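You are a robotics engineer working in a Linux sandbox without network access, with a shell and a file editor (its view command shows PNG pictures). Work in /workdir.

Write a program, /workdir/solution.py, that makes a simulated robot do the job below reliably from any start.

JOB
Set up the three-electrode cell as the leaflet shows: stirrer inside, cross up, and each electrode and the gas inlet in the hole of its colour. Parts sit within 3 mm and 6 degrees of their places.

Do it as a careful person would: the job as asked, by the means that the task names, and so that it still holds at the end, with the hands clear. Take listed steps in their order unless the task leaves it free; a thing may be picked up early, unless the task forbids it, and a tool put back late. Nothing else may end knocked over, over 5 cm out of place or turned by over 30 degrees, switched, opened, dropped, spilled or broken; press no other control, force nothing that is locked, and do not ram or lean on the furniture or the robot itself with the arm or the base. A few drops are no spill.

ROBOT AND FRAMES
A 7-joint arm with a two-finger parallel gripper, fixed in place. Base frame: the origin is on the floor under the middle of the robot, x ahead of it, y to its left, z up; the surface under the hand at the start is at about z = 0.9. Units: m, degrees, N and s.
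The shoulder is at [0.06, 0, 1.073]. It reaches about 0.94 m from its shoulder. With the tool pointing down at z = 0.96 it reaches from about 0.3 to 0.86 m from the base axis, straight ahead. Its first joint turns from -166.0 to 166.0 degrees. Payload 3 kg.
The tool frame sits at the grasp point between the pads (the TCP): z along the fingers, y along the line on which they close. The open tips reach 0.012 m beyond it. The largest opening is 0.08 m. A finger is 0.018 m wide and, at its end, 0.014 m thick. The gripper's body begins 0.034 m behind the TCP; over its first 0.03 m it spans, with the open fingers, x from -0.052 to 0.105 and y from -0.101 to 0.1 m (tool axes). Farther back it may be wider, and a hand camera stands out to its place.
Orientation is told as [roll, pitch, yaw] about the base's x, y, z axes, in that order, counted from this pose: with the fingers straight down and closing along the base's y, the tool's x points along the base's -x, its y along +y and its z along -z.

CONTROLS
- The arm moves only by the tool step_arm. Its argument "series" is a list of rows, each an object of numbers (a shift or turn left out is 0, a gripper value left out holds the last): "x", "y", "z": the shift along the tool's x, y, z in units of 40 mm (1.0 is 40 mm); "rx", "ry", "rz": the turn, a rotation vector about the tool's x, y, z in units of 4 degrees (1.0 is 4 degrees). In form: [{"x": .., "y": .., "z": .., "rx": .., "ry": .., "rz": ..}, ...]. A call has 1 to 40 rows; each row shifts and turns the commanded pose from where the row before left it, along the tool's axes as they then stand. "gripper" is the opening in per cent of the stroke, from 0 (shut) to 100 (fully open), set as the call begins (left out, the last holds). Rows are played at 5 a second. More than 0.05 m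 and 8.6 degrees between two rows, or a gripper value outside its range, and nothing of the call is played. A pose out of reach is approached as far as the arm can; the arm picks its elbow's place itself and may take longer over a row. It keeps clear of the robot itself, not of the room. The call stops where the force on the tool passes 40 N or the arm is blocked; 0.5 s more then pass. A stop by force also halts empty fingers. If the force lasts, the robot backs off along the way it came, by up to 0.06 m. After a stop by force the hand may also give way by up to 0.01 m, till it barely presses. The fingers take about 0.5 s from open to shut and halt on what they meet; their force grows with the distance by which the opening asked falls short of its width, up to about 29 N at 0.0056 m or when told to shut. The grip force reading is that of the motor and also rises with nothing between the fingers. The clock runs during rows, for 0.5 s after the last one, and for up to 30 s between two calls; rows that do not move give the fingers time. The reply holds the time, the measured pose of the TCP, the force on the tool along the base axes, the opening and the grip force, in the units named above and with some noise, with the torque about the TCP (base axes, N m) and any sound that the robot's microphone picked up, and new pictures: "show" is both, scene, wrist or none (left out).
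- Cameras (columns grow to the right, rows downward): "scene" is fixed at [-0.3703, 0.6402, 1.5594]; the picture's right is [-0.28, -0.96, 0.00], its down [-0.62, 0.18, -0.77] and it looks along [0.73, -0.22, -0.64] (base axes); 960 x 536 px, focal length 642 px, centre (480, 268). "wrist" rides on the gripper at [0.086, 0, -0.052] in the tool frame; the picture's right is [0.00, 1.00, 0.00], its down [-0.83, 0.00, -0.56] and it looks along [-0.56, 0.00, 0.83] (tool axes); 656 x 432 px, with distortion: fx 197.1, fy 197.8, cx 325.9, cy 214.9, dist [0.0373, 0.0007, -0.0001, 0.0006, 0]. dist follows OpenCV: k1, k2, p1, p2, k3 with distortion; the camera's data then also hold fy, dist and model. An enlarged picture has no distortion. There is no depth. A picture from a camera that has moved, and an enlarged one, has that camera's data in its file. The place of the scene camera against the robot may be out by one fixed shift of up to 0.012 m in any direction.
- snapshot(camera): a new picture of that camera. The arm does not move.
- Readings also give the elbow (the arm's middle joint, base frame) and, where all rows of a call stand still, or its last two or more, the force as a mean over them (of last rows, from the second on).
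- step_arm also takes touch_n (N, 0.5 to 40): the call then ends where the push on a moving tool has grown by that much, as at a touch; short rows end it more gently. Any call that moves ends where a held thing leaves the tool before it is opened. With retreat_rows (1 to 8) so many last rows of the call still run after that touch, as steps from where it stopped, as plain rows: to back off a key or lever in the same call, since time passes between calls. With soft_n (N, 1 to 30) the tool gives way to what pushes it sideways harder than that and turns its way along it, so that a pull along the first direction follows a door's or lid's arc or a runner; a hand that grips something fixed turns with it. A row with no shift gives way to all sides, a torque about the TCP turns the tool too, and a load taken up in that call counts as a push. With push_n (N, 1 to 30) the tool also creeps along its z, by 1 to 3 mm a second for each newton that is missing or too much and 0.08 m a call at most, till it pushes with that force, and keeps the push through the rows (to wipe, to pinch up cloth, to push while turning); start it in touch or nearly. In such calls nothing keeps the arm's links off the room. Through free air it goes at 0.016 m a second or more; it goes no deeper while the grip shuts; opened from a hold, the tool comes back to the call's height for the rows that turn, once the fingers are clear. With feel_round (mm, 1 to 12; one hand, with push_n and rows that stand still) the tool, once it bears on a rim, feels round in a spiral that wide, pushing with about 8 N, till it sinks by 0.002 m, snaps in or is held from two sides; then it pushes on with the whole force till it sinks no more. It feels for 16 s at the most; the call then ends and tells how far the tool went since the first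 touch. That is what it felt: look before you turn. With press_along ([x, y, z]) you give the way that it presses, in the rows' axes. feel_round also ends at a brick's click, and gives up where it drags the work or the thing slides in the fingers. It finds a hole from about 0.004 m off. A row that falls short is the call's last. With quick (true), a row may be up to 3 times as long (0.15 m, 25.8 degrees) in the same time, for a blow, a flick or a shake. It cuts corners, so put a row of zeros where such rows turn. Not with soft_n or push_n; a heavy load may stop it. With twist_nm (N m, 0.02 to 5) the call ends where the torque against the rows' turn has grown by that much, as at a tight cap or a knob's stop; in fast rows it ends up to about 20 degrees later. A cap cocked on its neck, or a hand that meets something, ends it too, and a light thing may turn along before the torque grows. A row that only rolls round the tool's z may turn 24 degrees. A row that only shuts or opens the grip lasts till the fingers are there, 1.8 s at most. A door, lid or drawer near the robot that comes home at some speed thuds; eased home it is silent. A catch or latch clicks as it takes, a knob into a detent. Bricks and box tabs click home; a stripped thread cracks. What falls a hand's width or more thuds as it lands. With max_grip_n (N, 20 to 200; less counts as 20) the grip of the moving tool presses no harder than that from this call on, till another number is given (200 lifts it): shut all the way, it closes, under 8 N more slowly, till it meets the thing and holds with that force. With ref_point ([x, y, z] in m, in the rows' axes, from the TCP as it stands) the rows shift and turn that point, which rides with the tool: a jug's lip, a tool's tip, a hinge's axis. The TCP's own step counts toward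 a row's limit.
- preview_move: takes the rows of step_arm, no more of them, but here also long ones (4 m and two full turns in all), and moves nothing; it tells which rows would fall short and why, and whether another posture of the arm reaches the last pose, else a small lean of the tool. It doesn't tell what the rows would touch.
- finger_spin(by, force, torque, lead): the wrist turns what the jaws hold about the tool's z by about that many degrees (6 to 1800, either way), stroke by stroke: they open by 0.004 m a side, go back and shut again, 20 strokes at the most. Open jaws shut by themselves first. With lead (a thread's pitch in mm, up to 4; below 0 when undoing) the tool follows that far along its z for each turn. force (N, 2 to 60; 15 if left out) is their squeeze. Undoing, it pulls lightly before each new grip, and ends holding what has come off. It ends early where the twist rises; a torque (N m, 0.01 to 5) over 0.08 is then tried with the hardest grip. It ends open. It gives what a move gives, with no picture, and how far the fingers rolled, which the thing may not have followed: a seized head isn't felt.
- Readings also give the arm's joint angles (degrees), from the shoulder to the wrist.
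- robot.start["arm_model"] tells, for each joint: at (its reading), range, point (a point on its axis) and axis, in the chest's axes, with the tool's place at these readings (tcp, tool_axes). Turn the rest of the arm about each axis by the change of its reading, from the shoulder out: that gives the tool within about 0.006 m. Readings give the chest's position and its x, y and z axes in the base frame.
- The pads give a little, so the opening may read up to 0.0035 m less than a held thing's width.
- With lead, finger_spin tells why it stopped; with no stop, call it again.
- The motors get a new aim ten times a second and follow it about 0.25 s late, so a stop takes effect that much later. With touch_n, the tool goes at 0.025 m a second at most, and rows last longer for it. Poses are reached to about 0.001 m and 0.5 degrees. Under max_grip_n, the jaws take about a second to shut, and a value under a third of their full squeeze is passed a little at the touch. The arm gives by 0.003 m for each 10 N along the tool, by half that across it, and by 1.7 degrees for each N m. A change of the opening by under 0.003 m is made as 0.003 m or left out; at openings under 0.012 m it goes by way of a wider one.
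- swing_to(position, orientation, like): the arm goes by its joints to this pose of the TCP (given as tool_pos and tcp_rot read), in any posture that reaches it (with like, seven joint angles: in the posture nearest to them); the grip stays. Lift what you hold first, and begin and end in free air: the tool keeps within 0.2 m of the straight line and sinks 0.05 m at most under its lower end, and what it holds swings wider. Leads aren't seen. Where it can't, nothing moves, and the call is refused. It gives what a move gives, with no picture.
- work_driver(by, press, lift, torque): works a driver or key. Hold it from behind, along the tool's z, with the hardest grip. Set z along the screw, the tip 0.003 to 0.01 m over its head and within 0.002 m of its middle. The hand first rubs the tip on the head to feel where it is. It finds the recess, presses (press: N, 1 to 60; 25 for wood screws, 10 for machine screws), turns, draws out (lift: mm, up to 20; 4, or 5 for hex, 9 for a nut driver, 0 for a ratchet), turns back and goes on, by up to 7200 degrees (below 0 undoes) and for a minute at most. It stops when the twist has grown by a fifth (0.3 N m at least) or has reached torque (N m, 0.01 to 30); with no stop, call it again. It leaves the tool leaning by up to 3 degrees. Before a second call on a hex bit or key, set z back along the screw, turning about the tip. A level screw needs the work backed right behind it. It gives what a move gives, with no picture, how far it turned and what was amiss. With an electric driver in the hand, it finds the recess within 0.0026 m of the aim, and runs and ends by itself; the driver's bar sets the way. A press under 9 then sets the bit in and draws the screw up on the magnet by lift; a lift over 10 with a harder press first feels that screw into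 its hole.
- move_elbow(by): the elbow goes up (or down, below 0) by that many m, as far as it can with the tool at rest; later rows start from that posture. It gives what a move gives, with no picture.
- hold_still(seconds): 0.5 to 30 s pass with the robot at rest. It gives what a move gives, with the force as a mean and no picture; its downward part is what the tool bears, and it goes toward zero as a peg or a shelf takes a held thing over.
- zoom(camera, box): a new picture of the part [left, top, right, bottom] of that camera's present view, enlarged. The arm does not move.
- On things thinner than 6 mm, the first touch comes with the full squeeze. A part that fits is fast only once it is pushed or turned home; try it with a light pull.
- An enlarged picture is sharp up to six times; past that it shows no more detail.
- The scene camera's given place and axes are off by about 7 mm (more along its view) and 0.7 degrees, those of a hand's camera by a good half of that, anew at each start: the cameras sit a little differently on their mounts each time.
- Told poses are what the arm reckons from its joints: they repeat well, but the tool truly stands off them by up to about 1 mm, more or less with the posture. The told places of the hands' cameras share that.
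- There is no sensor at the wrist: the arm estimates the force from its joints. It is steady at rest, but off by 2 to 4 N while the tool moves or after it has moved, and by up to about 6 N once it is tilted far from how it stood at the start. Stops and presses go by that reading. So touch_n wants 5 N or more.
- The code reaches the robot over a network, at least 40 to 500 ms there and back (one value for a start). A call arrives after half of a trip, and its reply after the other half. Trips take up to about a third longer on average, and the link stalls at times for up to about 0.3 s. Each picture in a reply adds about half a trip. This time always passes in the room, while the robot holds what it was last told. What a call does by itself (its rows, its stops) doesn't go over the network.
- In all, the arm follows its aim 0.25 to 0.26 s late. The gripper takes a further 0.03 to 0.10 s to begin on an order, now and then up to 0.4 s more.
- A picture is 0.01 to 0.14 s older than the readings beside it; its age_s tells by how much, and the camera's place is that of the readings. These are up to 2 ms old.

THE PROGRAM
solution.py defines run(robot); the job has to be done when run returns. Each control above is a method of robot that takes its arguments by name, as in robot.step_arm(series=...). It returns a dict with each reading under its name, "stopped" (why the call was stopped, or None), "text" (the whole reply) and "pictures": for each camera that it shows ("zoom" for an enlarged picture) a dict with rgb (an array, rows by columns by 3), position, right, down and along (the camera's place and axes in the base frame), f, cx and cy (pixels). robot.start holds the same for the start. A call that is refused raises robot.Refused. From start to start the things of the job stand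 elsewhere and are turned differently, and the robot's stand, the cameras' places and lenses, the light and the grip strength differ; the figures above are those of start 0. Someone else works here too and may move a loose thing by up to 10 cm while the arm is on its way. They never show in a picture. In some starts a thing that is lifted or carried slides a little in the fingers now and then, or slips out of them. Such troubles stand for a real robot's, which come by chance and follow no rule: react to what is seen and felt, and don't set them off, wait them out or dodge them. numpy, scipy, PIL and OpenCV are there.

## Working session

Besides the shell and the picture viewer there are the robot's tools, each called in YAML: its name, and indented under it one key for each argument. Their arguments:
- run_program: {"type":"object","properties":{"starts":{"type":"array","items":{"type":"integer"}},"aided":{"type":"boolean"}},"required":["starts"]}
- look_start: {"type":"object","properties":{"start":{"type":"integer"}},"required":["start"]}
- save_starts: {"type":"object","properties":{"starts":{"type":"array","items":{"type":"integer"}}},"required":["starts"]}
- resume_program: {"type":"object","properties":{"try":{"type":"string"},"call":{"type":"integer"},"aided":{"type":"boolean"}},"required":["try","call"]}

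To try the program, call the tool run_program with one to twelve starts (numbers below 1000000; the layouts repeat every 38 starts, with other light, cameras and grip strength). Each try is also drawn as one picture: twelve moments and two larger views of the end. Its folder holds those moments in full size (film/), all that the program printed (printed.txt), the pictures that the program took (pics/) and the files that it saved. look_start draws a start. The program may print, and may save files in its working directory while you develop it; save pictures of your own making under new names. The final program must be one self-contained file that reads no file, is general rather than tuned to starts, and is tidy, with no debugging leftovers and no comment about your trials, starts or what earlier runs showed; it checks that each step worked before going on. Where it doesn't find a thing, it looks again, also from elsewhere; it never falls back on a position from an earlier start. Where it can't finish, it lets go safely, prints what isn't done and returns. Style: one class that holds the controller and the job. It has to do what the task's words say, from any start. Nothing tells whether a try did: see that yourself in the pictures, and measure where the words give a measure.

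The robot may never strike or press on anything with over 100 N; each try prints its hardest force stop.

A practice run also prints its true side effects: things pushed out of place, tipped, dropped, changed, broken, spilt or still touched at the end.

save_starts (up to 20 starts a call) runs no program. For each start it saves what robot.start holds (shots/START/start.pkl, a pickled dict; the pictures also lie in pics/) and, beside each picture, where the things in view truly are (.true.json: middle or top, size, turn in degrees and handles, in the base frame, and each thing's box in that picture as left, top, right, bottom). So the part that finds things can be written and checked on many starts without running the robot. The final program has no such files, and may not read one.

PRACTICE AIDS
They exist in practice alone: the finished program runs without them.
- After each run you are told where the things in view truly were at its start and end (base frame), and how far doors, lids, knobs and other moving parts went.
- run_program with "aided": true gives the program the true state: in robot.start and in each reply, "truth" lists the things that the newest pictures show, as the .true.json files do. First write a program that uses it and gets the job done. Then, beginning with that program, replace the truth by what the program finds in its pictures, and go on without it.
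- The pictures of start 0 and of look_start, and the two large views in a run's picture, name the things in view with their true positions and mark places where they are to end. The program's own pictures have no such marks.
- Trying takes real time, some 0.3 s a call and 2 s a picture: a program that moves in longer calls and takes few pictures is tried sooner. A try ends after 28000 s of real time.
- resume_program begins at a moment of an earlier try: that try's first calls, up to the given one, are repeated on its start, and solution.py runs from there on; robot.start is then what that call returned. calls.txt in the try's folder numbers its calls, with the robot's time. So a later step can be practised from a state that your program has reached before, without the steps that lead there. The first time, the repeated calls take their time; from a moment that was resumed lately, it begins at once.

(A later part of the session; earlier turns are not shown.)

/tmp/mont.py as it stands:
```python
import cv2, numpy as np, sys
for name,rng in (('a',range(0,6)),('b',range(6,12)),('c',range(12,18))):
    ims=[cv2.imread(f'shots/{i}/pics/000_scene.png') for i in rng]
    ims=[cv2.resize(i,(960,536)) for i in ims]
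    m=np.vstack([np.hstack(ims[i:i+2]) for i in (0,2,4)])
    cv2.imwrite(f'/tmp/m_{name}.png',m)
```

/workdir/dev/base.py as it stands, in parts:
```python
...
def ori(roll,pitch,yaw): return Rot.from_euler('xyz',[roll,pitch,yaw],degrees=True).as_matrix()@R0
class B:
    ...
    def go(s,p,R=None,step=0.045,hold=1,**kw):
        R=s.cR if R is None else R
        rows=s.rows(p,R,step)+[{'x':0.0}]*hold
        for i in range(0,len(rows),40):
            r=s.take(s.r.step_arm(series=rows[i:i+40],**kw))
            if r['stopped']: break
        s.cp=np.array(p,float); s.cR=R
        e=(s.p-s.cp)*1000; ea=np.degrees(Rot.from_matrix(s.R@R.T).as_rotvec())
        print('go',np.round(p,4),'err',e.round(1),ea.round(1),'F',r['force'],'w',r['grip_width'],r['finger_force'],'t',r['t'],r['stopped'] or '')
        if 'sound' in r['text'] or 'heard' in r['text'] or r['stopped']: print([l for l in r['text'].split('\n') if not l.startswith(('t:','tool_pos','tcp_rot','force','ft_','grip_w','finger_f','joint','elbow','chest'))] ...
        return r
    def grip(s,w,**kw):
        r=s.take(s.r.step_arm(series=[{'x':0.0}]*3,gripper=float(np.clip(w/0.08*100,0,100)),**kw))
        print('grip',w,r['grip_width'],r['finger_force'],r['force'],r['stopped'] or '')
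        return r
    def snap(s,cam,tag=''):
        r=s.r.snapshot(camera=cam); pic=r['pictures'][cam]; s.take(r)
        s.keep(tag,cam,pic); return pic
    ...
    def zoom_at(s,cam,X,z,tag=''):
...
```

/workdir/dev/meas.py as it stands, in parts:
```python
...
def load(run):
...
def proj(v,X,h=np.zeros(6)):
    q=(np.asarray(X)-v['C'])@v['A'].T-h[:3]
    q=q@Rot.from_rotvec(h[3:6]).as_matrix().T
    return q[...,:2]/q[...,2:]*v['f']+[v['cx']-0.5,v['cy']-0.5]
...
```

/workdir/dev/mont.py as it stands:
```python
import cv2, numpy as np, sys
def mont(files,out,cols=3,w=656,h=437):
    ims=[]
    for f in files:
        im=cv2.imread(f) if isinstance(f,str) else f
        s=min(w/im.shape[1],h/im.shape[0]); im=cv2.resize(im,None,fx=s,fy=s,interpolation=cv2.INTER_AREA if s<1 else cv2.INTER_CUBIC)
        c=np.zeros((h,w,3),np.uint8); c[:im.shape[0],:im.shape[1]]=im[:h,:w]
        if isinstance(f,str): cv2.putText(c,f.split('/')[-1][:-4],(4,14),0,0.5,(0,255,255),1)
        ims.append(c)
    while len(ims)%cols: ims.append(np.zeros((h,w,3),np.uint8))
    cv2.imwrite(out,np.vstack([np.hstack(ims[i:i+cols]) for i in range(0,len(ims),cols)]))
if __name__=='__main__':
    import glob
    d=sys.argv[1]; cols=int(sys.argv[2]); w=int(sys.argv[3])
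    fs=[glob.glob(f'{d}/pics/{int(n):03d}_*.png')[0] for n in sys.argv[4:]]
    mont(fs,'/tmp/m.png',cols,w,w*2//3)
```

resume_program:
  try: "004_start0"
  call: 33
  aided: true

```text
start 0: the program ran to its end; ended at 69 s after 26 calls; force stops 0; side effects: none; picture: runs/005_start0/film.png
truly, at the start (base frame, m): cell stand middle [0.325, 0.544, 0.957], turned -52.0 degrees; glass cell middle [0.112, 0.605, 0.93], turned 64.0 degrees; stirrer disc middle [0.071, 0.702, 0.907], turned 132.0 degrees; cell lid middle [0.284, 0.706, 0.909], turned 8.0 degrees; reference electrode middle [0.423, 0.42, 0.953], turned -73.0 degrees; working electrode middle [0.434, 0.382, 0.953], turned -73.0 degrees; gas inlet middle [0.446, 0.343, 0.954], turned -73.0 degrees; counter electrode middle [0.457, 0.305, 0.953], turned -73.0 degrees; electrode holder middle [0.44, 0.363, 0.93], turned -73.0 degrees
truly, at the end (base frame, m): cell stand middle [0.325, 0.544, 0.957], turned -52.0 degrees; glass cell middle [0.319, 0.539, 0.96], turned 65.0 degrees; stirrer disc middle [0.319, 0.539, 0.941], turned 173.0 degrees; cell lid middle [0.284, 0.706, 0.909], turned 8.0 degrees; reference electrode middle [0.423, 0.42, 0.953], turned -73.0 degrees; working electrode middle [0.434, 0.382, 0.953], turned -73.0 degrees; gas inlet middle [0.446, 0.343, 0.954], turned -73.0 degrees; counter electrode middle [0.457, 0.305, 0.953], turned -73.0 degrees; electrode holder middle [0.44, 0.363, 0.93], turned -73.0 degrees; electrode cell leaflet middle [0.549, 0.674, 1.033], turned -45.0 degrees; lid rest middle [0.172, 0.766, 0.903], turned -45.0 degrees
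go [0.071 0.702 1.1  ] err [-0.2  0.3 -0.5] [-0.3  0.  -0.1] F [-0.8, 0.8, 0.3] w 0.0801 0.0 t 40.5 
grip 0.04 0.0399 0.1 [-0.5, 0.8, 0.3] 
go [0.071 0.702 0.94 ] err [-0.6  0.4 -0.3] [0. 0. 0.] F [-1.2, 0.1, -1.3] w 0.0399 0.0 t 44.6 
go [0.071  0.702  0.9218] err [ 0.3 -0.2  0. ] [ 0.   0.  -0.1] F [-1.2, 0.5, 0.6] w 0.0399 0.0 t 45.9 
go [0.071  0.702  0.9218] err [ 0.3 -0.1  0.3] [0. 0. 0.] F [-1.2, 0.5, 0.5] w 0.0399 0.1 t 46.9 
grip 0.0 0.0154 17.6 [-1.3, 0.7, 0.3] 
grip 0.0 0.0154 18.4 [-1.2, 0.6, 0.2] 
go [0.071 0.702 1.1  ] err [ 0.  -0.8  0.4] [ 0.2 -0.1 -0.1] F [0.0, 0.6, -0.9] w 0.0154 18.3 t 53.0 
go [0.3195 0.5397 1.1   ] err [0.  0.1 0.5] [-0.2  0.1 -0.2] F [-0.6, 1.3, -1.1] w 0.0154 18.7 t 56.2 
go [0.3195 0.5397 1.01  ] err [ 0.2  0.1 -0.4] [-0.1  0.  -0.1] F [-1.0, -0.4, 0.6] w 0.0154 18.0 t 58.0 
go [0.3195 0.5397 1.01  ] err [-0.3  0.3 -0.5] [ 0.1 -0.   0.2] F [-0.2, -0.6, 0.4] w 0.0154 18.5 t 59.1 
go [0.3195 0.5397 0.96  ] err [-0.2  0.6 20.4] [ 0.1 -0.   0.2] F [-0.4, -0.4, 1.4] w 0.0154 17.7 t 63.4 stopped in row 17: the force on the tool changed by as much as was asked; the commanded pose now lies on the row's line, as far along as the tool got
["stopped in row 17: the force on the tool changed by as much as was asked; the commanded pose now lies on the row's line, as far along as the tool got"] ['stopped', 'text', 't', 'tool_pos', 'tcp_rot', 'force', 'ft_torque', 'grip_width', 'finger_force', 'joint angles', 'elbow', "joints allow a turn about the tool's z of", 'chest position', 'chest axes', 'stopped in row 17', 'truth', 'pictures']
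[0.3193 0.5403 0.9804]
{'name': 'stirrer disc', 'centre': [0.319, 0.54, 0.965], 'size': [0.022, 0.022, 0.013], 'yaw': 173.0, 'tilt': 0, 'foot_top_z': [0.958, 0.972]} {'name': 'glass cell', 'centre': [0.32, 0.54, 0.96], 'size': [0.058, 0.058, 0.06], 'yaw': 64.0, 'tilt': 0, 'foot_top_z': [0.93, 0.99]}
go [0.3193 0.5403 0.9834] err [-0.4 -0.7 -0.5] [ 0.1 -0.  -0.3] F [-0.8, 0.0, -0.9] w 0.0154 17.9 t 65.0 
grip 0.0184 0.0185 0.0 [-0.8, 0.3, -0.3] 
go [0.3189 0.5396 1.0832] err [ 0.6 -0.1 -0.2] [-0.1  0.   0.2] F [-1.2, -0.8, -1.3] w 0.0185 0.0 t 68.8 
{'name': 'stirrer disc', 'centre': [0.319, 0.539, 0.941], 'size': [0.022, 0.022, 0.013], 'yaw': 173.0, 'tilt': 0, 'foot_top_z': [0.934, 0.947]} {'name': 'glass cell', 'centre': [0.319, 0.539, 0.96], 'size': [0.058, 0.058, 0.06], 'yaw': 65.0, 'tilt': 0, 'foot_top_z': [0.93, 0.99]}
```

```bash
cd /workdir; cat > dev/zm.sh <<'EOF'
#!/bin/bash
# zm.sh run cols width [from [count]]
d=$(ls -d /workdir/runs/$1*); n=$(ls $d/pics | grep zoom.png | cut -d_ -f1 | tail -n +${4:-1} | head -${5:-24} | tr '\n' ' '); echo $n; python3 /workdir/dev/mont.py $d $2 $3 $n
EOF
chmod +x dev/zm.sh; dev/zm.sh 005 3 560
```

```text
048 052 053 055 060 063 064 067 070
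```

View /tmp/m.png

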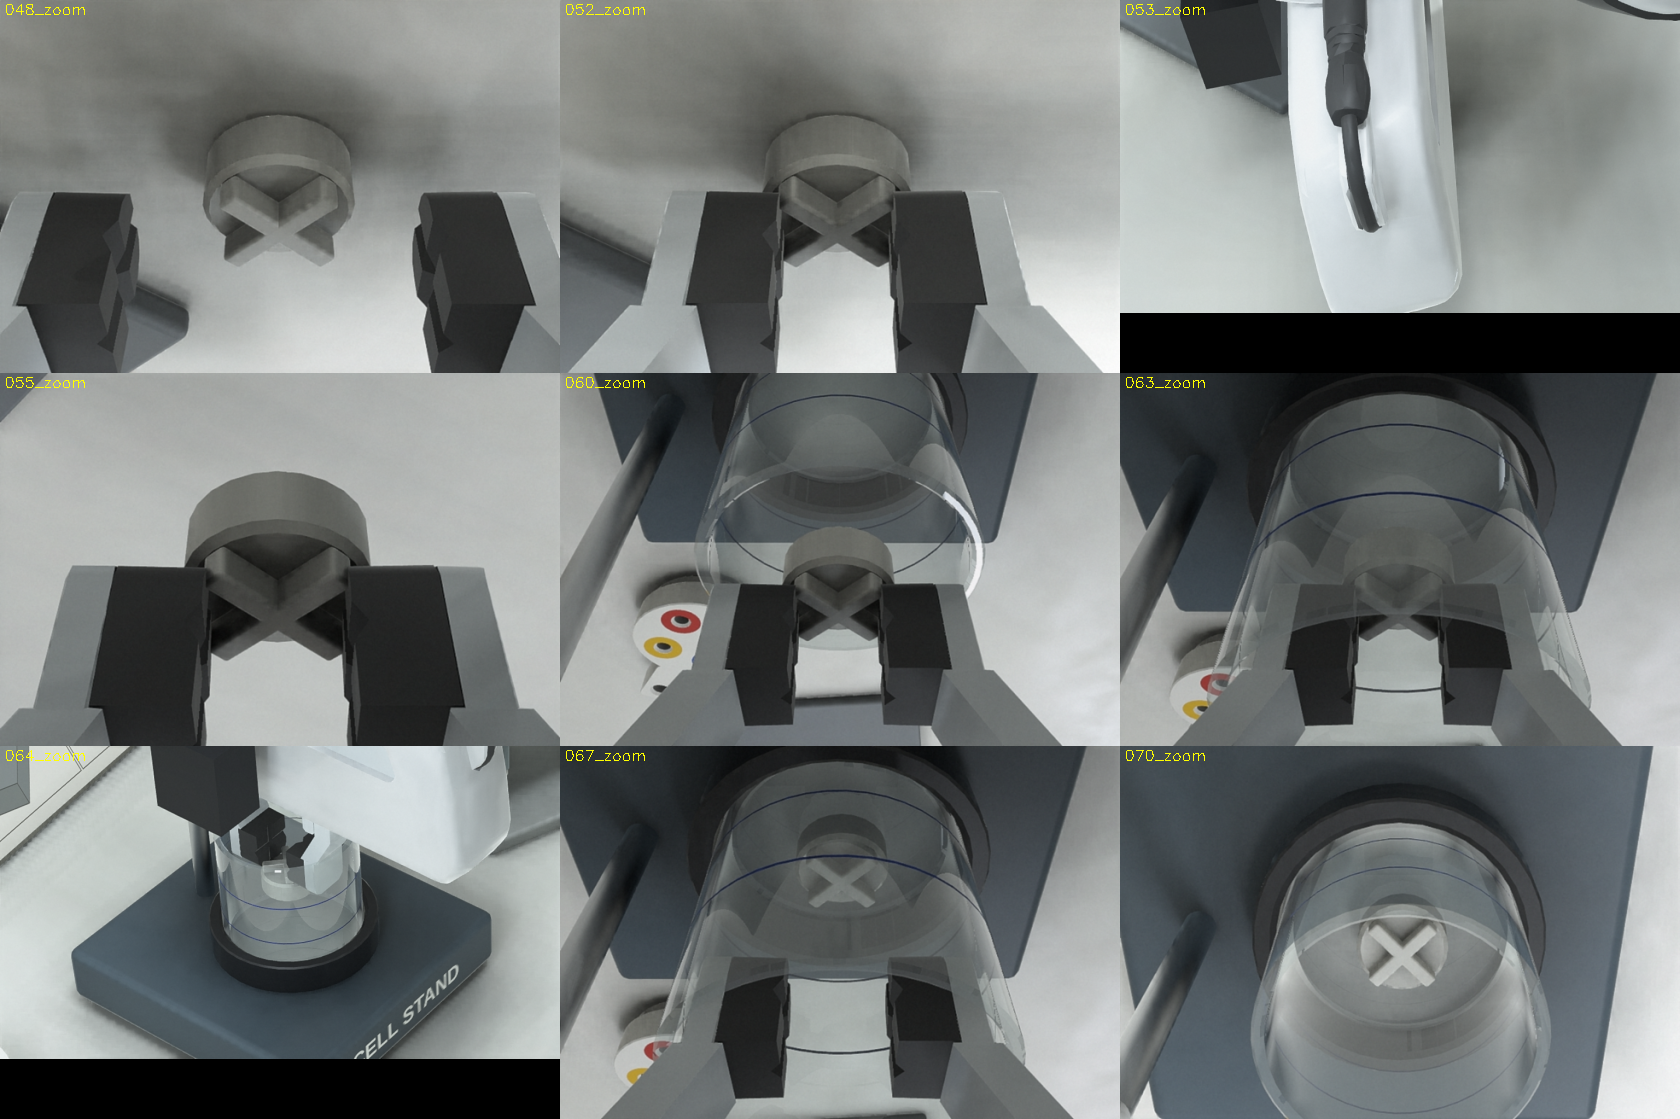

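```bash
cd /workdir; grep -n step_arm runs/005_start0/calls.txt | tail -12 | tr '\n' ';'; cat > dev/e4.py <<'EOF'
def run(robot):
    b=B(robot); b.snap('scene'); b.scene=b.log[-1]; T=b.truth
    ring=np.array([0.3195,0.5397,0.93])
    b.grip(0.0185)
    for Y in (38,128,218):
        b.go([ring[0],ring[1],1.05],ori(0,0,Y))
        b.go([ring[0],ring[1],1.0],step=0.02); b.go([ring[0],ring[1],1.0],step=0.02)
        b.go([ring[0],ring[1],0.96],step=0.002,touch_n=5,hold=0); print(Y,b.p,b.last['ft_torque'])
        b.zoom_at('scene',b.p,5,'stir')
        b.go([ring[0],ring[1],1.05],step=0.02)
    lid=np.array([0.28565,0.6906,0.919]); ly=8
    # lid: tool x along the tab
    b.go([ring[0],ring[1],1.12],ori(0,0,98)); b.grip(0.08)
    b.go([lid[0],lid[1],1.1]); b.go([lid[0],lid[1],0.96]); b.zoom_at('wrist',lid,2,'lid')
    b.go([lid[0],lid[1],0.918],step=0.02);b.go([lid[0],lid[1],0.918],step=0.02)
    b.grip(0.0,max_grip_n=200); b.grip(0.0); b.zoom_at('wrist',lid,2,'lid')
    b.go([lid[0],lid[1],1.1],step=0.03)
    b.go([ring[0],ring[1],1.1],ori(0,0,38),step=0.03); b.zoom_at('wrist',b.p,2,'lid'); b.zoom_at('scene',b.p,6,'lid')
    b.go([ring[0],ring[1],1.035],step=0.02);b.go([ring[0],ring[1],1.035],step=0.02); b.zoom_at('wrist',b.p,2,'lid'); b.zoom_at('scene',b.p,6,'lid')
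    b.go([ring[0],ring[1],0.99],step=0.002,touch_n=6,hold=0); print(b.p,b.last['ft_torque'])
    b.zoom_at('scene',b.p,6,'lid')
    b.grip(0.08); b.go(b.p+[0,0,0.07],step=0.02); b.zoom_at('wrist',ring+[0,0,0.07],3,'gl')
    b.snap('scene'); print(b.truth['cell lid'],b.truth['glass cell'])
EOF
sed -i "s/print(\[l for l in r\['text'\].*$/print([l for l in r['text'].split('\\\\n') if not l.startswith(('t:','tool_pos','tcp_rot','force','ft_','grip_w','finger_f','joint','elbow','chest','stopped in'))])/; s/r\['t'\],r\['stopped'\] or '')/r['t'],(r['stopped'] or '')[:60])/" dev/base.py
cat dev/base.py dev/e4.py > solution.py; tail -2 runs/005_start0/calls.txt
```

```text
38:38 45.9 s step_arm;39:39 46.9 s step_arm;41:41 49.2 s step_arm;42:42 50.5 s step_arm;45:45 53.0 s step_arm;47:47 56.2 s step_arm;48:48 58.0 s step_arm;49:49 59.1 s step_arm;51:51 63.4 s step_arm;54:54 65.0 s step_arm;55:55 66.7 s step_arm;57:57 68.8 s step_arm;58 69.0 s zoom
59 69.2 s snapshot
```

resume_program:
  try: "005_start0"
  call: 59
  aided: true

```text
start 0: the program ran to its end; ended at 134 s after 44 calls; force stops 0; side effects: none; picture: runs/006_start0/film.png
truly, at the start (base frame, m): cell stand middle [0.325, 0.544, 0.957], turned -52.0 degrees; glass cell middle [0.112, 0.605, 0.93], turned 64.0 degrees; stirrer disc middle [0.071, 0.702, 0.907], turned 132.0 degrees; cell lid middle [0.284, 0.706, 0.909], turned 8.0 degrees; reference electrode middle [0.423, 0.42, 0.953], turned -73.0 degrees; working electrode middle [0.434, 0.382, 0.953], turned -73.0 degrees; gas inlet middle [0.446, 0.343, 0.954], turned -73.0 degrees; counter electrode middle [0.457, 0.305, 0.953], turned -73.0 degrees; electrode holder middle [0.44, 0.363, 0.93], turned -73.0 degrees
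truly, at the end (base frame, m): cell stand middle [0.325, 0.544, 0.957], turned -52.0 degrees; glass cell middle [0.32, 0.54, 0.96], turned 66.0 degrees; stirrer disc middle [0.319, 0.54, 0.94], turned 173.0 degrees; cell lid middle [0.331, 0.549, 0.992], turned -52.0 degrees; reference electrode middle [0.423, 0.42, 0.953], turned -73.0 degrees; working electrode middle [0.434, 0.382, 0.953], turned -73.0 degrees; gas inlet middle [0.446, 0.343, 0.954], turned -73.0 degrees; counter electrode middle [0.457, 0.305, 0.953], turned -73.0 degrees; electrode holder middle [0.44, 0.363, 0.93], turned -73.0 degrees; electrode cell leaflet middle [0.549, 0.674, 1.033], turned -45.0 degrees; lid rest middle [0.172, 0.766, 0.903], turned -45.0 degrees
l changed by as much 
[]
128 [0.3196 0.5396 0.9824] [0.15, -0.08, 0.04]
go [0.3195 0.5397 1.05  ] err [ 0.2 -0.2  0.6] [ 0.  -0.4 -0.2] F [-1.0, -0.2, -1.3] w 0.0185 0.0 t 92.1 
go [0.3195 0.5397 1.05  ] err [-0.5  0.   0.4] [-0.1  0.   0.4] F [-2.2, -0.4, -1.5] w 0.0185 0.0 t 95.4 
go [0.3195 0.5397 1.    ] err [ 0.3  0.  -0.6] [ 0.1  0.1 -0.3] F [0.3, 0.6, 0.6] w 0.0185 0.1 t 96.8 
go [0.3195 0.5397 1.    ] err [0.3 0.1 0.7] [0.1 0.1 0.2] F [0.0, -0.2, -0.2] w 0.0185 0.1 t 97.9 
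go [0.3195 0.5397 0.96  ] err [ 0.4  0.  22.8] [0.1 0.1 0.2] F [-1.8, 0.5, 1.4] w 0.0182 0.0 t 100.9 stopped in row 12: the force on the tool changed by as much 
[]
218 [0.3199 0.5397 0.9828] [-0.09, -0.08, -0.1]
go [0.3195 0.5397 1.05  ] err [-0.7  0.1  0.2] [-0.2  0.1 -0.3] F [-2.3, 0.7, -0.6] w 0.0185 0.0 t 102.8 
go [0.3195 0.5397 1.12  ] err [-0.1  0.3  0.6] [ 0.3 -0.1  0.1] F [-1.0, 0.1, -1.7] w 0.0185 0.1 t 106.7 
grip 0.08 0.0801 0.1 [-1.0, 0.0, -1.7] 
go [0.2856 0.6906 1.1   ] err [-0.9 -0.4 -0.9] [-0.2  0.2 -0. ] F [-0.9, 0.2, -0.3] w 0.0801 0.0 t 110.0 
go [0.2856 0.6906 0.96  ] err [1.1 0.  0.1] [-0.  -0.4  0. ] F [-1.3, 0.2, 0.3] w 0.0801 0.0 t 111.6 
go [0.2856 0.6906 0.918 ] err [0.2 0.2 0.2] [ 0.1  0.  -0. ] F [0.1, 0.8, -0.3] w 0.0801 0.0 t 113.3 
go [0.2856 0.6906 0.918 ] err [0.2 0.2 0.2] [ 0.1  0.  -0. ] F [0.0, 0.7, -0.5] w 0.0801 0.0 t 114.3 
grip 0.0 0.0584 29.2 [0.0, 0.3, -0.2] 
grip 0.0 0.0584 29.2 [0.1, 0.4, -0.2] 
go [0.2856 0.6906 1.1   ] err [0.7 0.4 0.1] [-0.   0.1 -0. ] F [-0.9, -0.9, -2.7] w 0.0584 29.1 t 119.6 
go [0.3195 0.5397 1.1   ] err [-0.5 -0.3  0.3] [ 0.2  0.1 -0.1] F [-0.6, 1.3, -1.2] w 0.0584 28.9 t 122.0 
go [0.3195 0.5397 1.035 ] err [ 0.4 -0.3  0.3] [-0.1 -0.2 -0. ] F [-0.1, -0.9, -1.4] w 0.0584 29.2 t 124.2 
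go [0.3195 0.5397 1.035 ] err [ 0.2  0.  -0.7] [ 0.   0.3 -0.1] F [-0.7, -1.0, -1.7] w 0.0584 29.3 t 125.2 
go [0.3195 0.5397 0.99  ] err [-0.4 -0.2 11.3] [-0.  -0.1 -0. ] F [-0.3, 0.1, 2.9] w 0.0584 29.5 t 130.3 stopped in row 20: the force on the tool changed by as much 
[]
[0.3191 0.5395 1.0013] [0.26, 0.28, 0.13]
grip 0.08 0.0801 0.0 [-0.4, 0.3, 2.4] 
go [0.3191 0.5395 1.0713] err [ 0.   0.4 -0.2] [-0.1 -0.2 -0. ] F [-1.1, 1.1, -1.4] w 0.0801 0.0 t 133.7 
{'name': 'cell lid', 'centre': [0.331, 0.549, 0.992], 'size': [0.059, 0.088, 0.019], 'yaw': -52.0, 'tilt': 0, 'foot_top_z': [0.983, 1.002]} {'name': 'glass cell', 'centre': [0.32, 0.54, 0.96], 'size': [0.058, 0.058, 0.06], 'yaw': 66.0, 'tilt': 0, 'foot_top_z': [0.93, 0.99]}
```

```bash
cd /workdir; grep -E "^(38|128|218) " runs/006_start0/printed.txt;  dev/zm.sh 006 4 490;  tail -1 runs/006_start0/calls.txt
```

```text
38 [0.3201 0.5404 0.9834] [0.22, 0.07, -0.01]
128 [0.3196 0.5396 0.9824] [0.15, -0.08, 0.04]
218 [0.3199 0.5397 0.9828] [-0.09, -0.08, -0.1]
081 089 097 104 110 114 115 118 119 122 125
103 134.1 s snapshot
```

View /tmp/m.png

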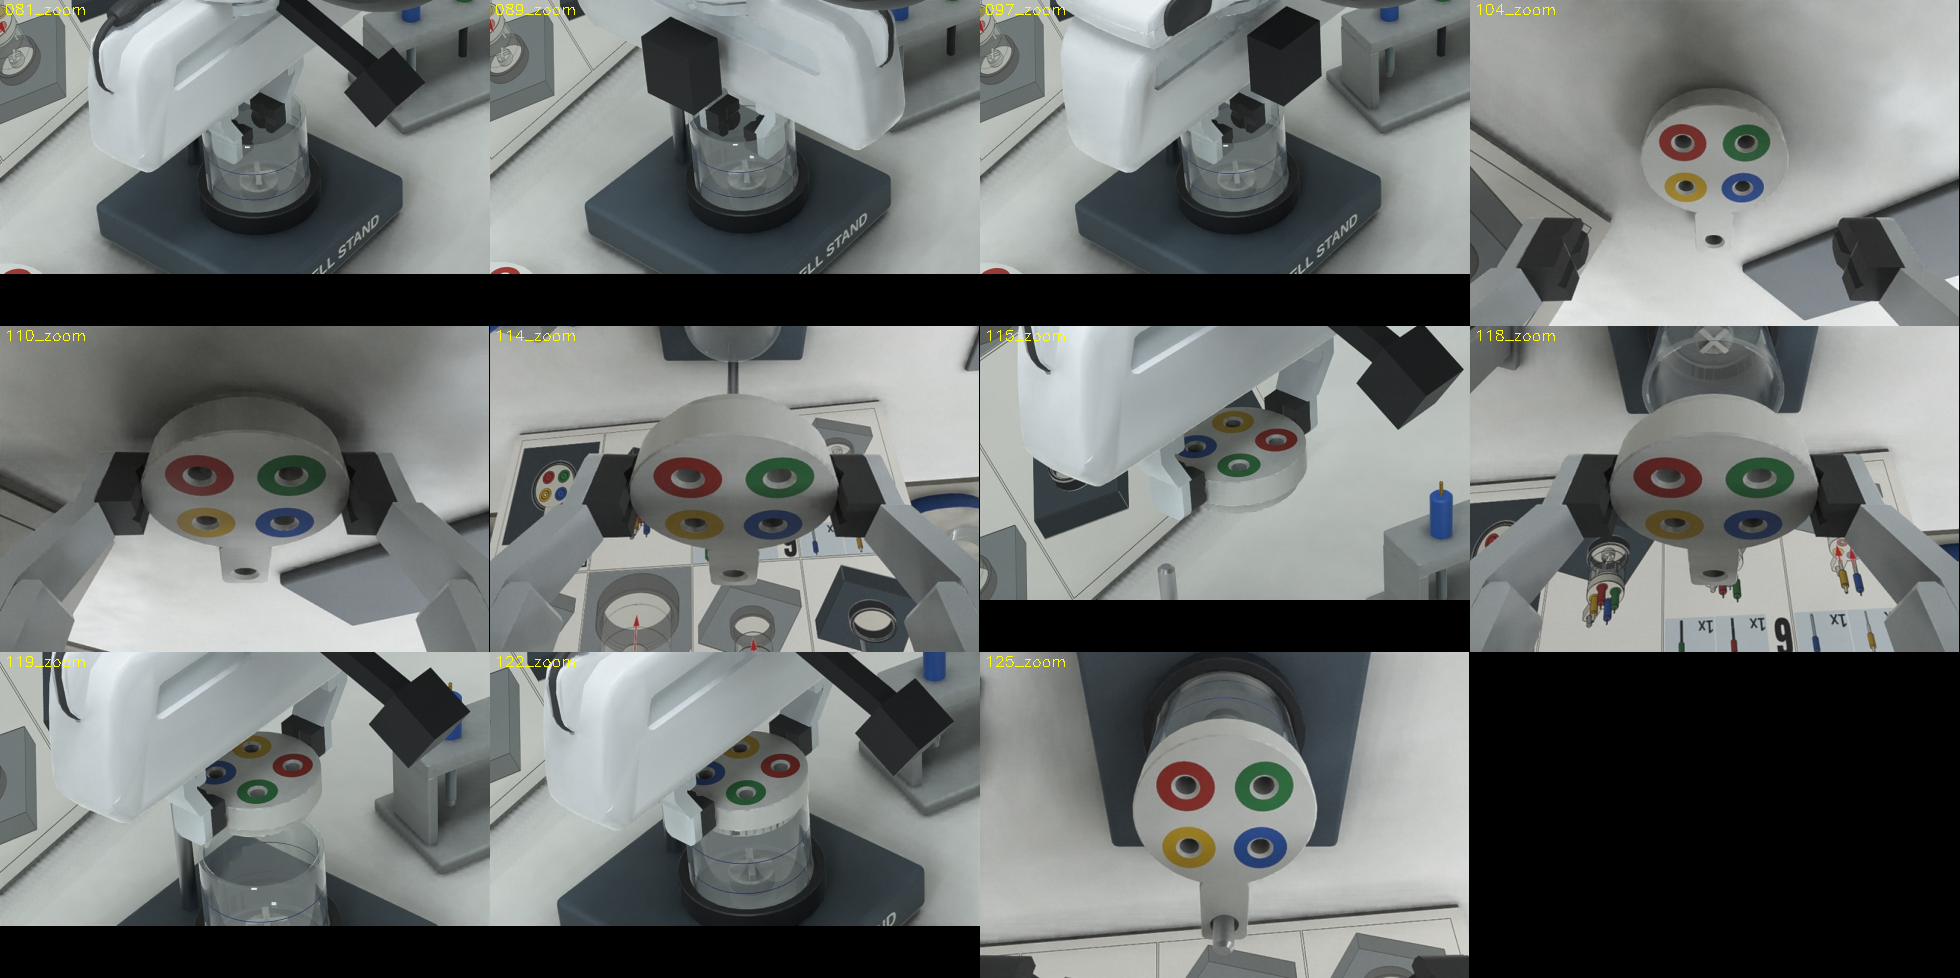

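```bash
cd /workdir; cat > dev/e5.py <<'EOF'
def run(robot):
    b=B(robot); b.snap('scene'); b.scene=b.log[-1]; T=dict(b.truth)
    ring=np.array([0.3195,0.5397,1.002]); psi=-52
    for name,ang,Y,YG in (('gas inlet',45,173,17),('reference electrode',135,83,17),('counter electrode',-45,83,17),('working electrode',-135,173,17)):
        e=np.array(T[name]['centre']); a=np.radians(psi+ang); h=ring+0.017*np.array([np.cos(a),np.sin(a),0])
        b.go([b.p[0],b.p[1],1.12]); b.go([e[0],e[1],1.12],ori(0,0,YG)); b.grip(0.03)
        b.go([e[0],e[1],1.02]); b.zoom_at('wrist',[e[0],e[1],0.97],4,'el')
        b.go([e[0],e[1],0.976],step=0.02); b.go([e[0],e[1],0.976],step=0.02)
        b.grip(0.0); b.zoom_at('wrist',b.p-[0,0,0.02],3,'el')
        b.go([e[0],e[1],1.12],step=0.02); b.zoom_at('wrist',b.p-[0,0,0.025],4,'el'); print(b.truth.get(name))
        b.go([h[0],h[1],1.12],ori(0,0,Y),step=0.03)
        b.go([h[0],h[1],1.069],step=0.02);b.go([h[0],h[1],1.069],step=0.02);  b.zoom_at('wrist',b.p-[0,0,0.035],3,'el'); b.zoom_at('scene',b.p-[0,0,0.035],6,'el')
        b.go([h[0],h[1],1.01],step=0.004,touch_n=6,hold=0); print('TOUCH',b.p,b.last['ft_torque'])
        b.zoom_at('wrist',b.p-[0,0,0.02],3,'el')
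        b.grip(0.02); b.go(b.p+[0,0,0.07],step=0.02)
    b.zoom_at('wrist',ring,4,'gl')
    b.snap('scene'); print(b.truth)
EOF
cat dev/base.py dev/e5.py > solution.py
```

```text
(no output)
```

resume_program:
  try: "006_start0"
  call: 103
  aided: true

```text
start 0: the program ran to its end; ended at 247 s after 83 calls; force stops 0; side effects: none; picture: runs/007_start0/film.png
truly, at the start (base frame, m): cell stand middle [0.325, 0.544, 0.957], turned -52.0 degrees; glass cell middle [0.112, 0.605, 0.93], turned 64.0 degrees; stirrer disc middle [0.071, 0.702, 0.907], turned 132.0 degrees; cell lid middle [0.284, 0.706, 0.909], turned 8.0 degrees; reference electrode middle [0.423, 0.42, 0.953], turned -73.0 degrees; working electrode middle [0.434, 0.382, 0.953], turned -73.0 degrees; gas inlet middle [0.446, 0.343, 0.954], turned -73.0 degrees; counter electrode middle [0.457, 0.305, 0.953], turned -73.0 degrees; electrode holder middle [0.44, 0.363, 0.93], turned -73.0 degrees
truly, at the end (base frame, m): cell stand middle [0.325, 0.544, 0.957], turned -52.0 degrees; glass cell middle [0.32, 0.54, 0.96], turned 65.0 degrees; stirrer disc middle [0.319, 0.54, 0.94], turned 173.0 degrees; cell lid middle [0.331, 0.549, 0.992], turned -52.0 degrees; reference electrode middle [0.322, 0.557, 0.995], turned -9.0 degrees; working electrode middle [0.303, 0.542, 0.995], turned 83.0 degrees; gas inlet middle [0.337, 0.538, 0.996], turned 82.0 degrees; counter electrode middle [0.318, 0.523, 0.995], turned -7.0 degrees; electrode holder middle [0.44, 0.363, 0.93], turned -73.0 degrees; electrode cell leaflet middle [0.549, 0.674, 1.033], turned -45.0 degrees; lid rest middle [0.172, 0.766, 0.903], turned -45.0 degrees
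74.0, 'tilt': 0, 'foot_top_z': [1.058, 1.136]}
go [0.3026 0.5418 1.12  ] err [-1.   0.3 -1.3] [-0.3  0.   0.1] F [-0.5, 0.0, -0.3] w 0.0112 28.9 t 236.8 
go [0.3026 0.5418 1.069 ] err [ 0.3 -0.4  0.9] [ 0.2 -0.  -0. ] F [-2.1, 0.1, 1.0] w 0.0112 29.1 t 238.3 
go [0.3026 0.5418 1.069 ] err [ 0.5 -0.2 -0.3] [ 0.2 -0.  -0. ] F [-2.5, 0.4, 1.0] w 0.0112 28.9 t 239.3 
go [0.3026 0.5418 1.01  ] err [ 0.1 -0.1  8.1] [ 0.1 -0.  -0. ] F [0.4, 0.9, 0.7] w 0.0112 29.2 t 243.5 stopped in row 15: the force on the tool changed by as much 
[]
TOUCH [0.3027 0.5417 1.0181] [0.11, 0.1, 0.0]
grip 0.02 0.0203 0.0 [-0.2, 1.0, 0.6] 
go [0.3027 0.5419 1.0881] err [ 0.1 -0.4  0.1] [ 0.1 -0.  -0. ] F [-1.0, 0.0, -1.1] w 0.0203 0.0 t 246.8 
{'cell stand': {'name': 'cell stand', 'centre': [0.325, 0.544, 0.957], 'size': [0.124, 0.13, 0.114], 'yaw': -52.0, 'tilt': 0, 'foot_top_z': [0.9, 1.014]}, 'glass cell': {'name': 'glass cell', 'centre': [0.32, 0.54, 0.96], 'size': [0.058, 0.058, 0.06], 'yaw': 65.0, 'tilt': 0, 'foot_top_z': [0.93, 0.99]}, 'stirrer disc': {'name': 'stirrer disc', 'centre': [0.319, 0.54, 0.94], 'size': [0.022, 0.022, 0.013], 'yaw': 173.0, 'tilt': 0, 'foot_top_z': [0.934, 0.947]}, 'cell lid': {'name': 'cell lid', 'centre': [0.331, 0.549, 0.992], 'size': [0.059, 0.088, 0.019], 'yaw': -52.0, 'tilt': 0, 'foot_top_z': [0.983, 1.002]}, 'reference electrode': {'name': 'reference electrode', 'centre': [0.322, 0.557, 0.995], 'size': [0.012, 0.012, 0.078], 'yaw': -9.0, 'tilt': 0, 'foot_top_z': [0.956, 1.034]}, 'working electrode': {'name': 'working electrode', 'centre': [0.303, 0.542, 0.995], 'size': [0.012, 0.012, 0.078], 'yaw': 83.0, 'tilt': 0, 'foot_top_z': [0.956, 1.034]}, 'gas inlet': {'name': 'gas inlet', 'centre': [0.337, 0.538, 0.996], 'size': [0.012, 0.012, 0.08], 'yaw': 82.0, 'tilt':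 0, 'foot_top_z': [0.956, 1.036]}, 'counter electrode': {'name': 'counter electrode', 'centre': [0.318, 0.523, 0.995], 'size': [0.012, 0.012, 0.078], 'yaw': -7.0, 'tilt': 0, 'foot_top_z': [0.956, 1.034]}, 'electrode holder': {'name': 'electrode holder', 'centre': [0.44, 0.363, 0.93], 'size': [0.176, 0.068, 0.06], 'yaw': -73.0, 'tilt': 0, 'foot_top_z': [0.9, 0.96]}, 'electrode cell leaflet': {'name': 'electrode cell leaflet', 'centre': [0.549, 0.674, 1.033], 'size': [0.42, 0.193, 0.265], 'yaw': -45.0, 'tilt': 0, 'foot_top_z': [0.9, 1.165]}, 'lid rest': {'name': 'lid rest', 'centre': [0.172, 0.766, 0.903], 'size': [0.084, 0.15, 0.006], 'yaw': -45.0, 'tilt': 0, 'foot_top_z': [0.9, 0.906]}}
```

```bash
cd /workdir; grep -E "TOUCH" runs/007_start0/printed.txt;  dev/zm.sh 007 6 328 1 25
```

```text
TOUCH [0.3367 0.5376 1.0171] [-0.03, -0.05, 0.05]
TOUCH [0.3213 0.5567 1.018 ] [-0.22, 0.15, -0.26]
TOUCH [0.3175 0.5234 1.018 ] [0.11, 0.0, 0.01]
TOUCH [0.3027 0.5417 1.0181] [0.11, 0.1, 0.0]
135 140 142 147 148 150 159 163 165 170 171 173 181 186 188 192 193 196 203 208 210 215 216 218 221
```

View /tmp/m.png

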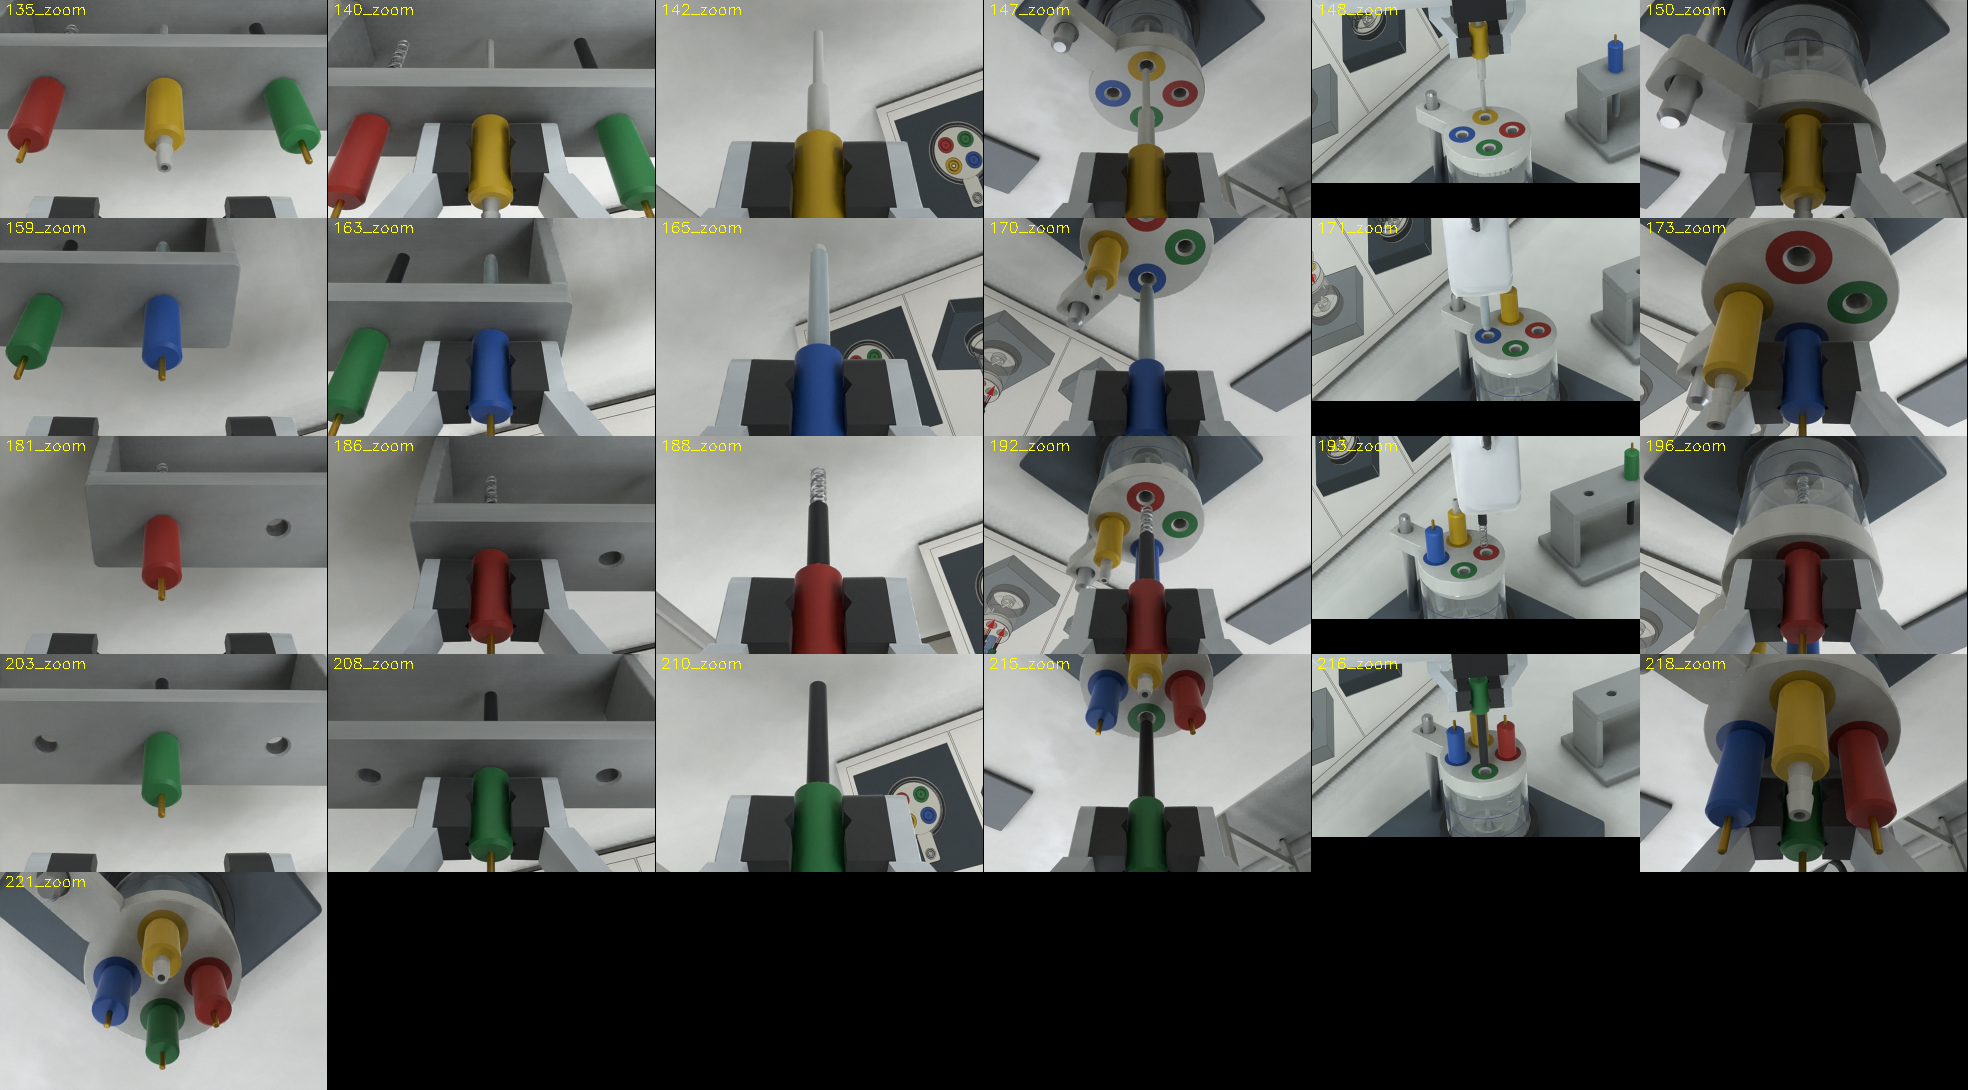

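```bash
cd /workdir; cat > dev/e6.py <<'EOF'
def run(robot):
    b=B(robot); c=robot.start['pictures']['scene']
    P=np.array([0.2,0.45,1.15]); d=P+[0,0,0.05]-c['position']; d/=np.linalg.norm(d)
    z=np.array([0,0,-1.]); z=z-d*(z@d); z/=np.linalg.norm(z)
    b.grip(0.02)
    R=np.c_[-d,np.cross(z,-d),z]
    b.go(P,R); b.go(P,R); b.zoom_at('scene',P-0.09*z,2,'x'); b.zoom_at('scene',P-0.02*z,5,'x')
    R=np.c_[np.cross(-d,z),-d,z]
    b.go(P,R); b.go(P,R); b.zoom_at('scene',P-0.09*z,2,'y'); b.zoom_at('scene',P-0.04*z+0.025*R[:,0],5,'y')
EOF
cat dev/base.py dev/e6.py > solution.py
python3 - <<'EOF'
import json,pickle,numpy as np
from scipy.spatial.transform import Rotation as Rot
R0=np.diag([-1.,1.,-1.]); M=[]
for i in range(20):
    s=pickle.load(open(f'/workdir/shots/{i}/start.pkl','rb'))
    t={x['name']:x for c in('scene','wrist') for x in json.load(open(f'/workdir/shots/{i}/pics/000_{c}.true.json'))['things']}
    sc=s['pictures']['scene']; w=s['pictures']['wrist']
    R=Rot.from_euler('xyz',s['tcp_rot'],degrees=True).as_matrix()@R0
    M.append(np.r_[R.T@(w['position']-s['tool_pos']),R.T@w['along'],R.T@w['right']])
    hit=sc['position']+sc['along']*(0.9-sc['position'][2])/sc['along'][2]
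    pol=lambda p:f"{np.hypot(p[0]-0.06,p[1]):.2f}@{np.degrees(np.arctan2(p[1],p[0]-0.06)):.0f}"
    print(i,'hand',pol(s['tool_pos']),'cam',pol(hit),*[f"{n.split()[-1 if n.startswith('cell') else 0][:5]} {pol(t[n]['centre'])}" for n in('cell stand','glass cell','stirrer disc','cell lid','reference electrode','counter electrode') if n in t])
print(np.mean(M,0).round(5),np.std(M,0).round(5))
EOF
```

```text
0 hand 0.39@55 cam 0.53@52 stand 0.61@64 glass 0.61@85 stirr 0.70@89 lid 0.74@72 refer 0.56@49 count 0.50@38
1 hand 0.47@44 cam 0.71@45 stand 0.63@55 glass 0.70@65 stirr 0.91@65 lid 0.62@70 refer 0.61@44 count 0.65@33
2 hand 0.35@56 cam 0.78@73 stand 0.65@62 glass 0.82@78 stirr 0.76@61 lid 0.83@68 refer 0.74@48 count 0.76@39
3 hand 0.49@98 cam 0.62@68 stand 0.62@52 glass 0.76@65 stirr 0.68@68 lid 0.56@67 refer 0.62@40 count 0.60@29
4 hand 0.52@67 cam 0.60@64 stand 0.57@70 glass 0.74@71 stirr 0.69@77 lid 0.83@91 refer 0.62@46 count 0.67@37
5 hand 0.50@93 cam 0.74@35 stand 0.62@53 glass 0.65@65 stirr 0.73@62 lid 0.81@60 refer 0.77@43 count 0.78@34
6 hand 0.53@81 cam 0.61@83 stand 0.58@66 glass 0.74@84 stirr 0.72@96 lid 0.45@79 refer 0.62@51 count 0.72@46
7 hand 0.35@26 cam 0.59@43 stand 0.63@56 glass 0.43@57 stirr 0.55@71 lid 0.78@79 refer 0.61@32 count 0.62@21
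8 hand 0.47@76 cam 0.63@75 stand 0.54@73 glass 0.66@63 stirr 0.56@85 lid 0.61@98 refer 0.47@55 count 0.53@44
9 hand 0.49@85 cam 0.84@76 stand 0.67@62 glass 0.59@73 stirr 0.88@80 lid 0.68@88 refer 0.62@51 count 0.63@40
10 hand 0.44@74 cam 0.71@64 stand 0.62@65 glass 0.57@83 stirr 0.72@74 refer 0.56@49 count 0.63@40
11 hand 0.51@48 cam 0.60@50 stand 0.64@57 glass 0.56@43 stirr 0.71@67 lid 0.66@82 refer 0.66@45 count 0.67@34
12 hand 0.37@21 cam 0.68@39 stand 0.67@57 glass 0.62@43 stirr 0.68@74 lid 0.91@69 refer 0.75@39 count 0.75@30
13 hand 0.44@36 cam 0.65@49 stand 0.61@56 glass 0.77@60 stirr 0.70@67 lid 0.76@80 refer 0.66@42 count 0.73@33
14 hand 0.55@80 cam 0.67@54 stand 0.70@73 glass 0.77@60 stirr 0.85@71 lid 0.72@86 refer 0.60@61 count 0.64@51
15 hand 0.49@66 cam 0.48@67 stand 0.53@54 glass 0.54@70 stirr 0.44@74 lid 0.63@81 refer 0.49@40 count 0.49@26
16 hand 0.54@75 cam 0.67@52 stand 0.58@49 glass 0.62@63 stirr 0.55@72 lid 0.77@74 refer 0.55@31 count 0.61@21
17 hand 0.49@87 cam 0.68@74 stand 0.62@57 glass 0.73@71 stirr 0.57@82 lid 0.63@75 refer 0.54@44 count 0.55@32
18 hand 0.52@106 cam 0.66@78 stand 0.49@64 glass 0.68@66 stirr 0.75@88 lid 0.49@82 refer 0.64@52 count 0.60@42
19 hand 0.42@31 cam 0.56@42 stand 0.62@53 glass 0.66@68 stirr 0.48@58 lid 0.55@74 refer 0.54@40 count 0.57@27
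[ 8.6430e-02 -2.0000e-05 -5.2730e-02 -5.6224e-01 -3.0000e-05  8.2696e-01
  0.0000e+00  1.0000e+00  5.0000e-05] [0.00039 0.00036 0.00019 0.00052 0.00084 0.00038 0.00073 0.      0.00109]
```

run_program:
  starts: [0]

```text
start 0: the program ran to its end; ended at 10 s after 9 calls; force stops 0; side effects: none; picture: runs/008_start0/film.png
truly, at the start (base frame, m): cell stand middle [0.325, 0.544, 0.957], turned -52.0 degrees; glass cell middle [0.112, 0.605, 0.93], turned 64.0 degrees; stirrer disc middle [0.071, 0.702, 0.907], turned 132.0 degrees; cell lid middle [0.284, 0.706, 0.909], turned 8.0 degrees; reference electrode middle [0.423, 0.42, 0.953], turned -73.0 degrees; working electrode middle [0.434, 0.382, 0.953], turned -73.0 degrees; gas inlet middle [0.446, 0.343, 0.954], turned -73.0 degrees; counter electrode middle [0.457, 0.305, 0.953], turned -73.0 degrees; electrode holder middle [0.44, 0.363, 0.93], turned -73.0 degrees
truly, at the end (base frame, m): cell stand middle [0.325, 0.544, 0.957], turned -52.0 degrees; glass cell middle [0.112, 0.605, 0.93], turned 64.0 degrees; stirrer disc middle [0.071, 0.702, 0.907], turned 132.0 degrees; cell lid middle [0.284, 0.706, 0.909], turned 8.0 degrees; reference electrode middle [0.423, 0.42, 0.953], turned -73.0 degrees; working electrode middle [0.434, 0.382, 0.953], turned -73.0 degrees; gas inlet middle [0.446, 0.343, 0.954], turned -73.0 degrees; counter electrode middle [0.457, 0.305, 0.953], turned -73.0 degrees; electrode holder middle [0.44, 0.363, 0.93], turned -73.0 degrees; lid rest middle [0.172, 0.766, 0.903], turned -45.0 degrees; electrode cell leaflet middle [0.549, 0.674, 1.033], turned -45.0 degrees
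grip 0.02 0.0196 0.2 [0.0, 0.0, 0.0] 
go [0.2  0.45 1.15] err [ 0.1 -0.4 -0.2] [-0.2 -0.2  0.1] F [-1.5, -1.5, -0.6] w 0.0196 0.0 t 3.5 
go [0.2  0.45 1.15] err [0.1 0.  0.1] [0.1 0.2 0. ] F [-1.7, -1.4, -0.7] w 0.0196 0.0 t 4.5 
go [0.2  0.45 1.15] err [0.1 0.3 0.3] [ 0.  -0.2 -0.3] F [-2.8, -1.2, -0.2] w 0.0196 0.0 t 8.3 
go [0.2  0.45 1.15] err [0.2 0.3 0.3] [0.2 0.3 0.2] F [-2.9, -1.1, -0.5] w 0.0196 0.1 t 9.3
```

```bash
cd /workdir/dev; cat > m3.py <<'EOF'
from meas import *
from mont import mont
V=load('../runs/008_start0'); ims=[]
for (k,v),ax in zip(V.items(),(1,1,0,0)):
    im=np.ascontiguousarray((255*(v['rgb'][:,:,::-1]/255)**0.7).astype(np.uint8))
    st=0.02 if v['f']<2000 else 0.01
    for a in np.arange(-0.14,0.141,st):
        for z in np.arange(-0.3,0.021,st):
            X=np.zeros(3);X[ax]=a;X[2]=z;u=proj(v,v['p']+v['R']@X)
            cv2.circle(im,(int(u[0]),int(u[1])),4 if abs(a)+abs(z)<1e-6 else 1 if abs(a)>1e-6 and abs(z)>1e-6 else 2,(0,0,255),-1)
    ims.append(im)
mont(ims,'/tmp/m.png',2,960,536)
V=load('../runs/007_start0') if 0 else None
import glob,pickle
for r in ('003','004'):
    log=pickle.load(open(glob.glob(f'../runs/{r}*/**/log.pkl',recursive=True)[0],'rb'))
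    M=np.array([np.r_[d['R'].T@(d['position']-d['p']),d['R'].T@d['along'],d['R'].T@d['right']] for d in log if d['cam']=='wrist'])
    print(M.mean(0).round(4),M.std(0).round(4))
EOF
python3 m3.py
```

```text
[ 8.690e-02 -1.000e-04 -5.280e-02 -5.629e-01 -8.000e-04  8.266e-01
 -9.000e-04  1.000e+00  4.000e-04] [0.0004 0.0003 0.0003 0.0009 0.0015 0.0006 0.0008 0.     0.0015]
[ 8.680e-02 -1.000e-04 -5.290e-02 -5.629e-01 -1.000e-03  8.265e-01
 -9.000e-04  1.000e+00  6.000e-04] [0.0002 0.0003 0.0001 0.0005 0.0006 0.0003 0.0004 0.     0.0006]
```

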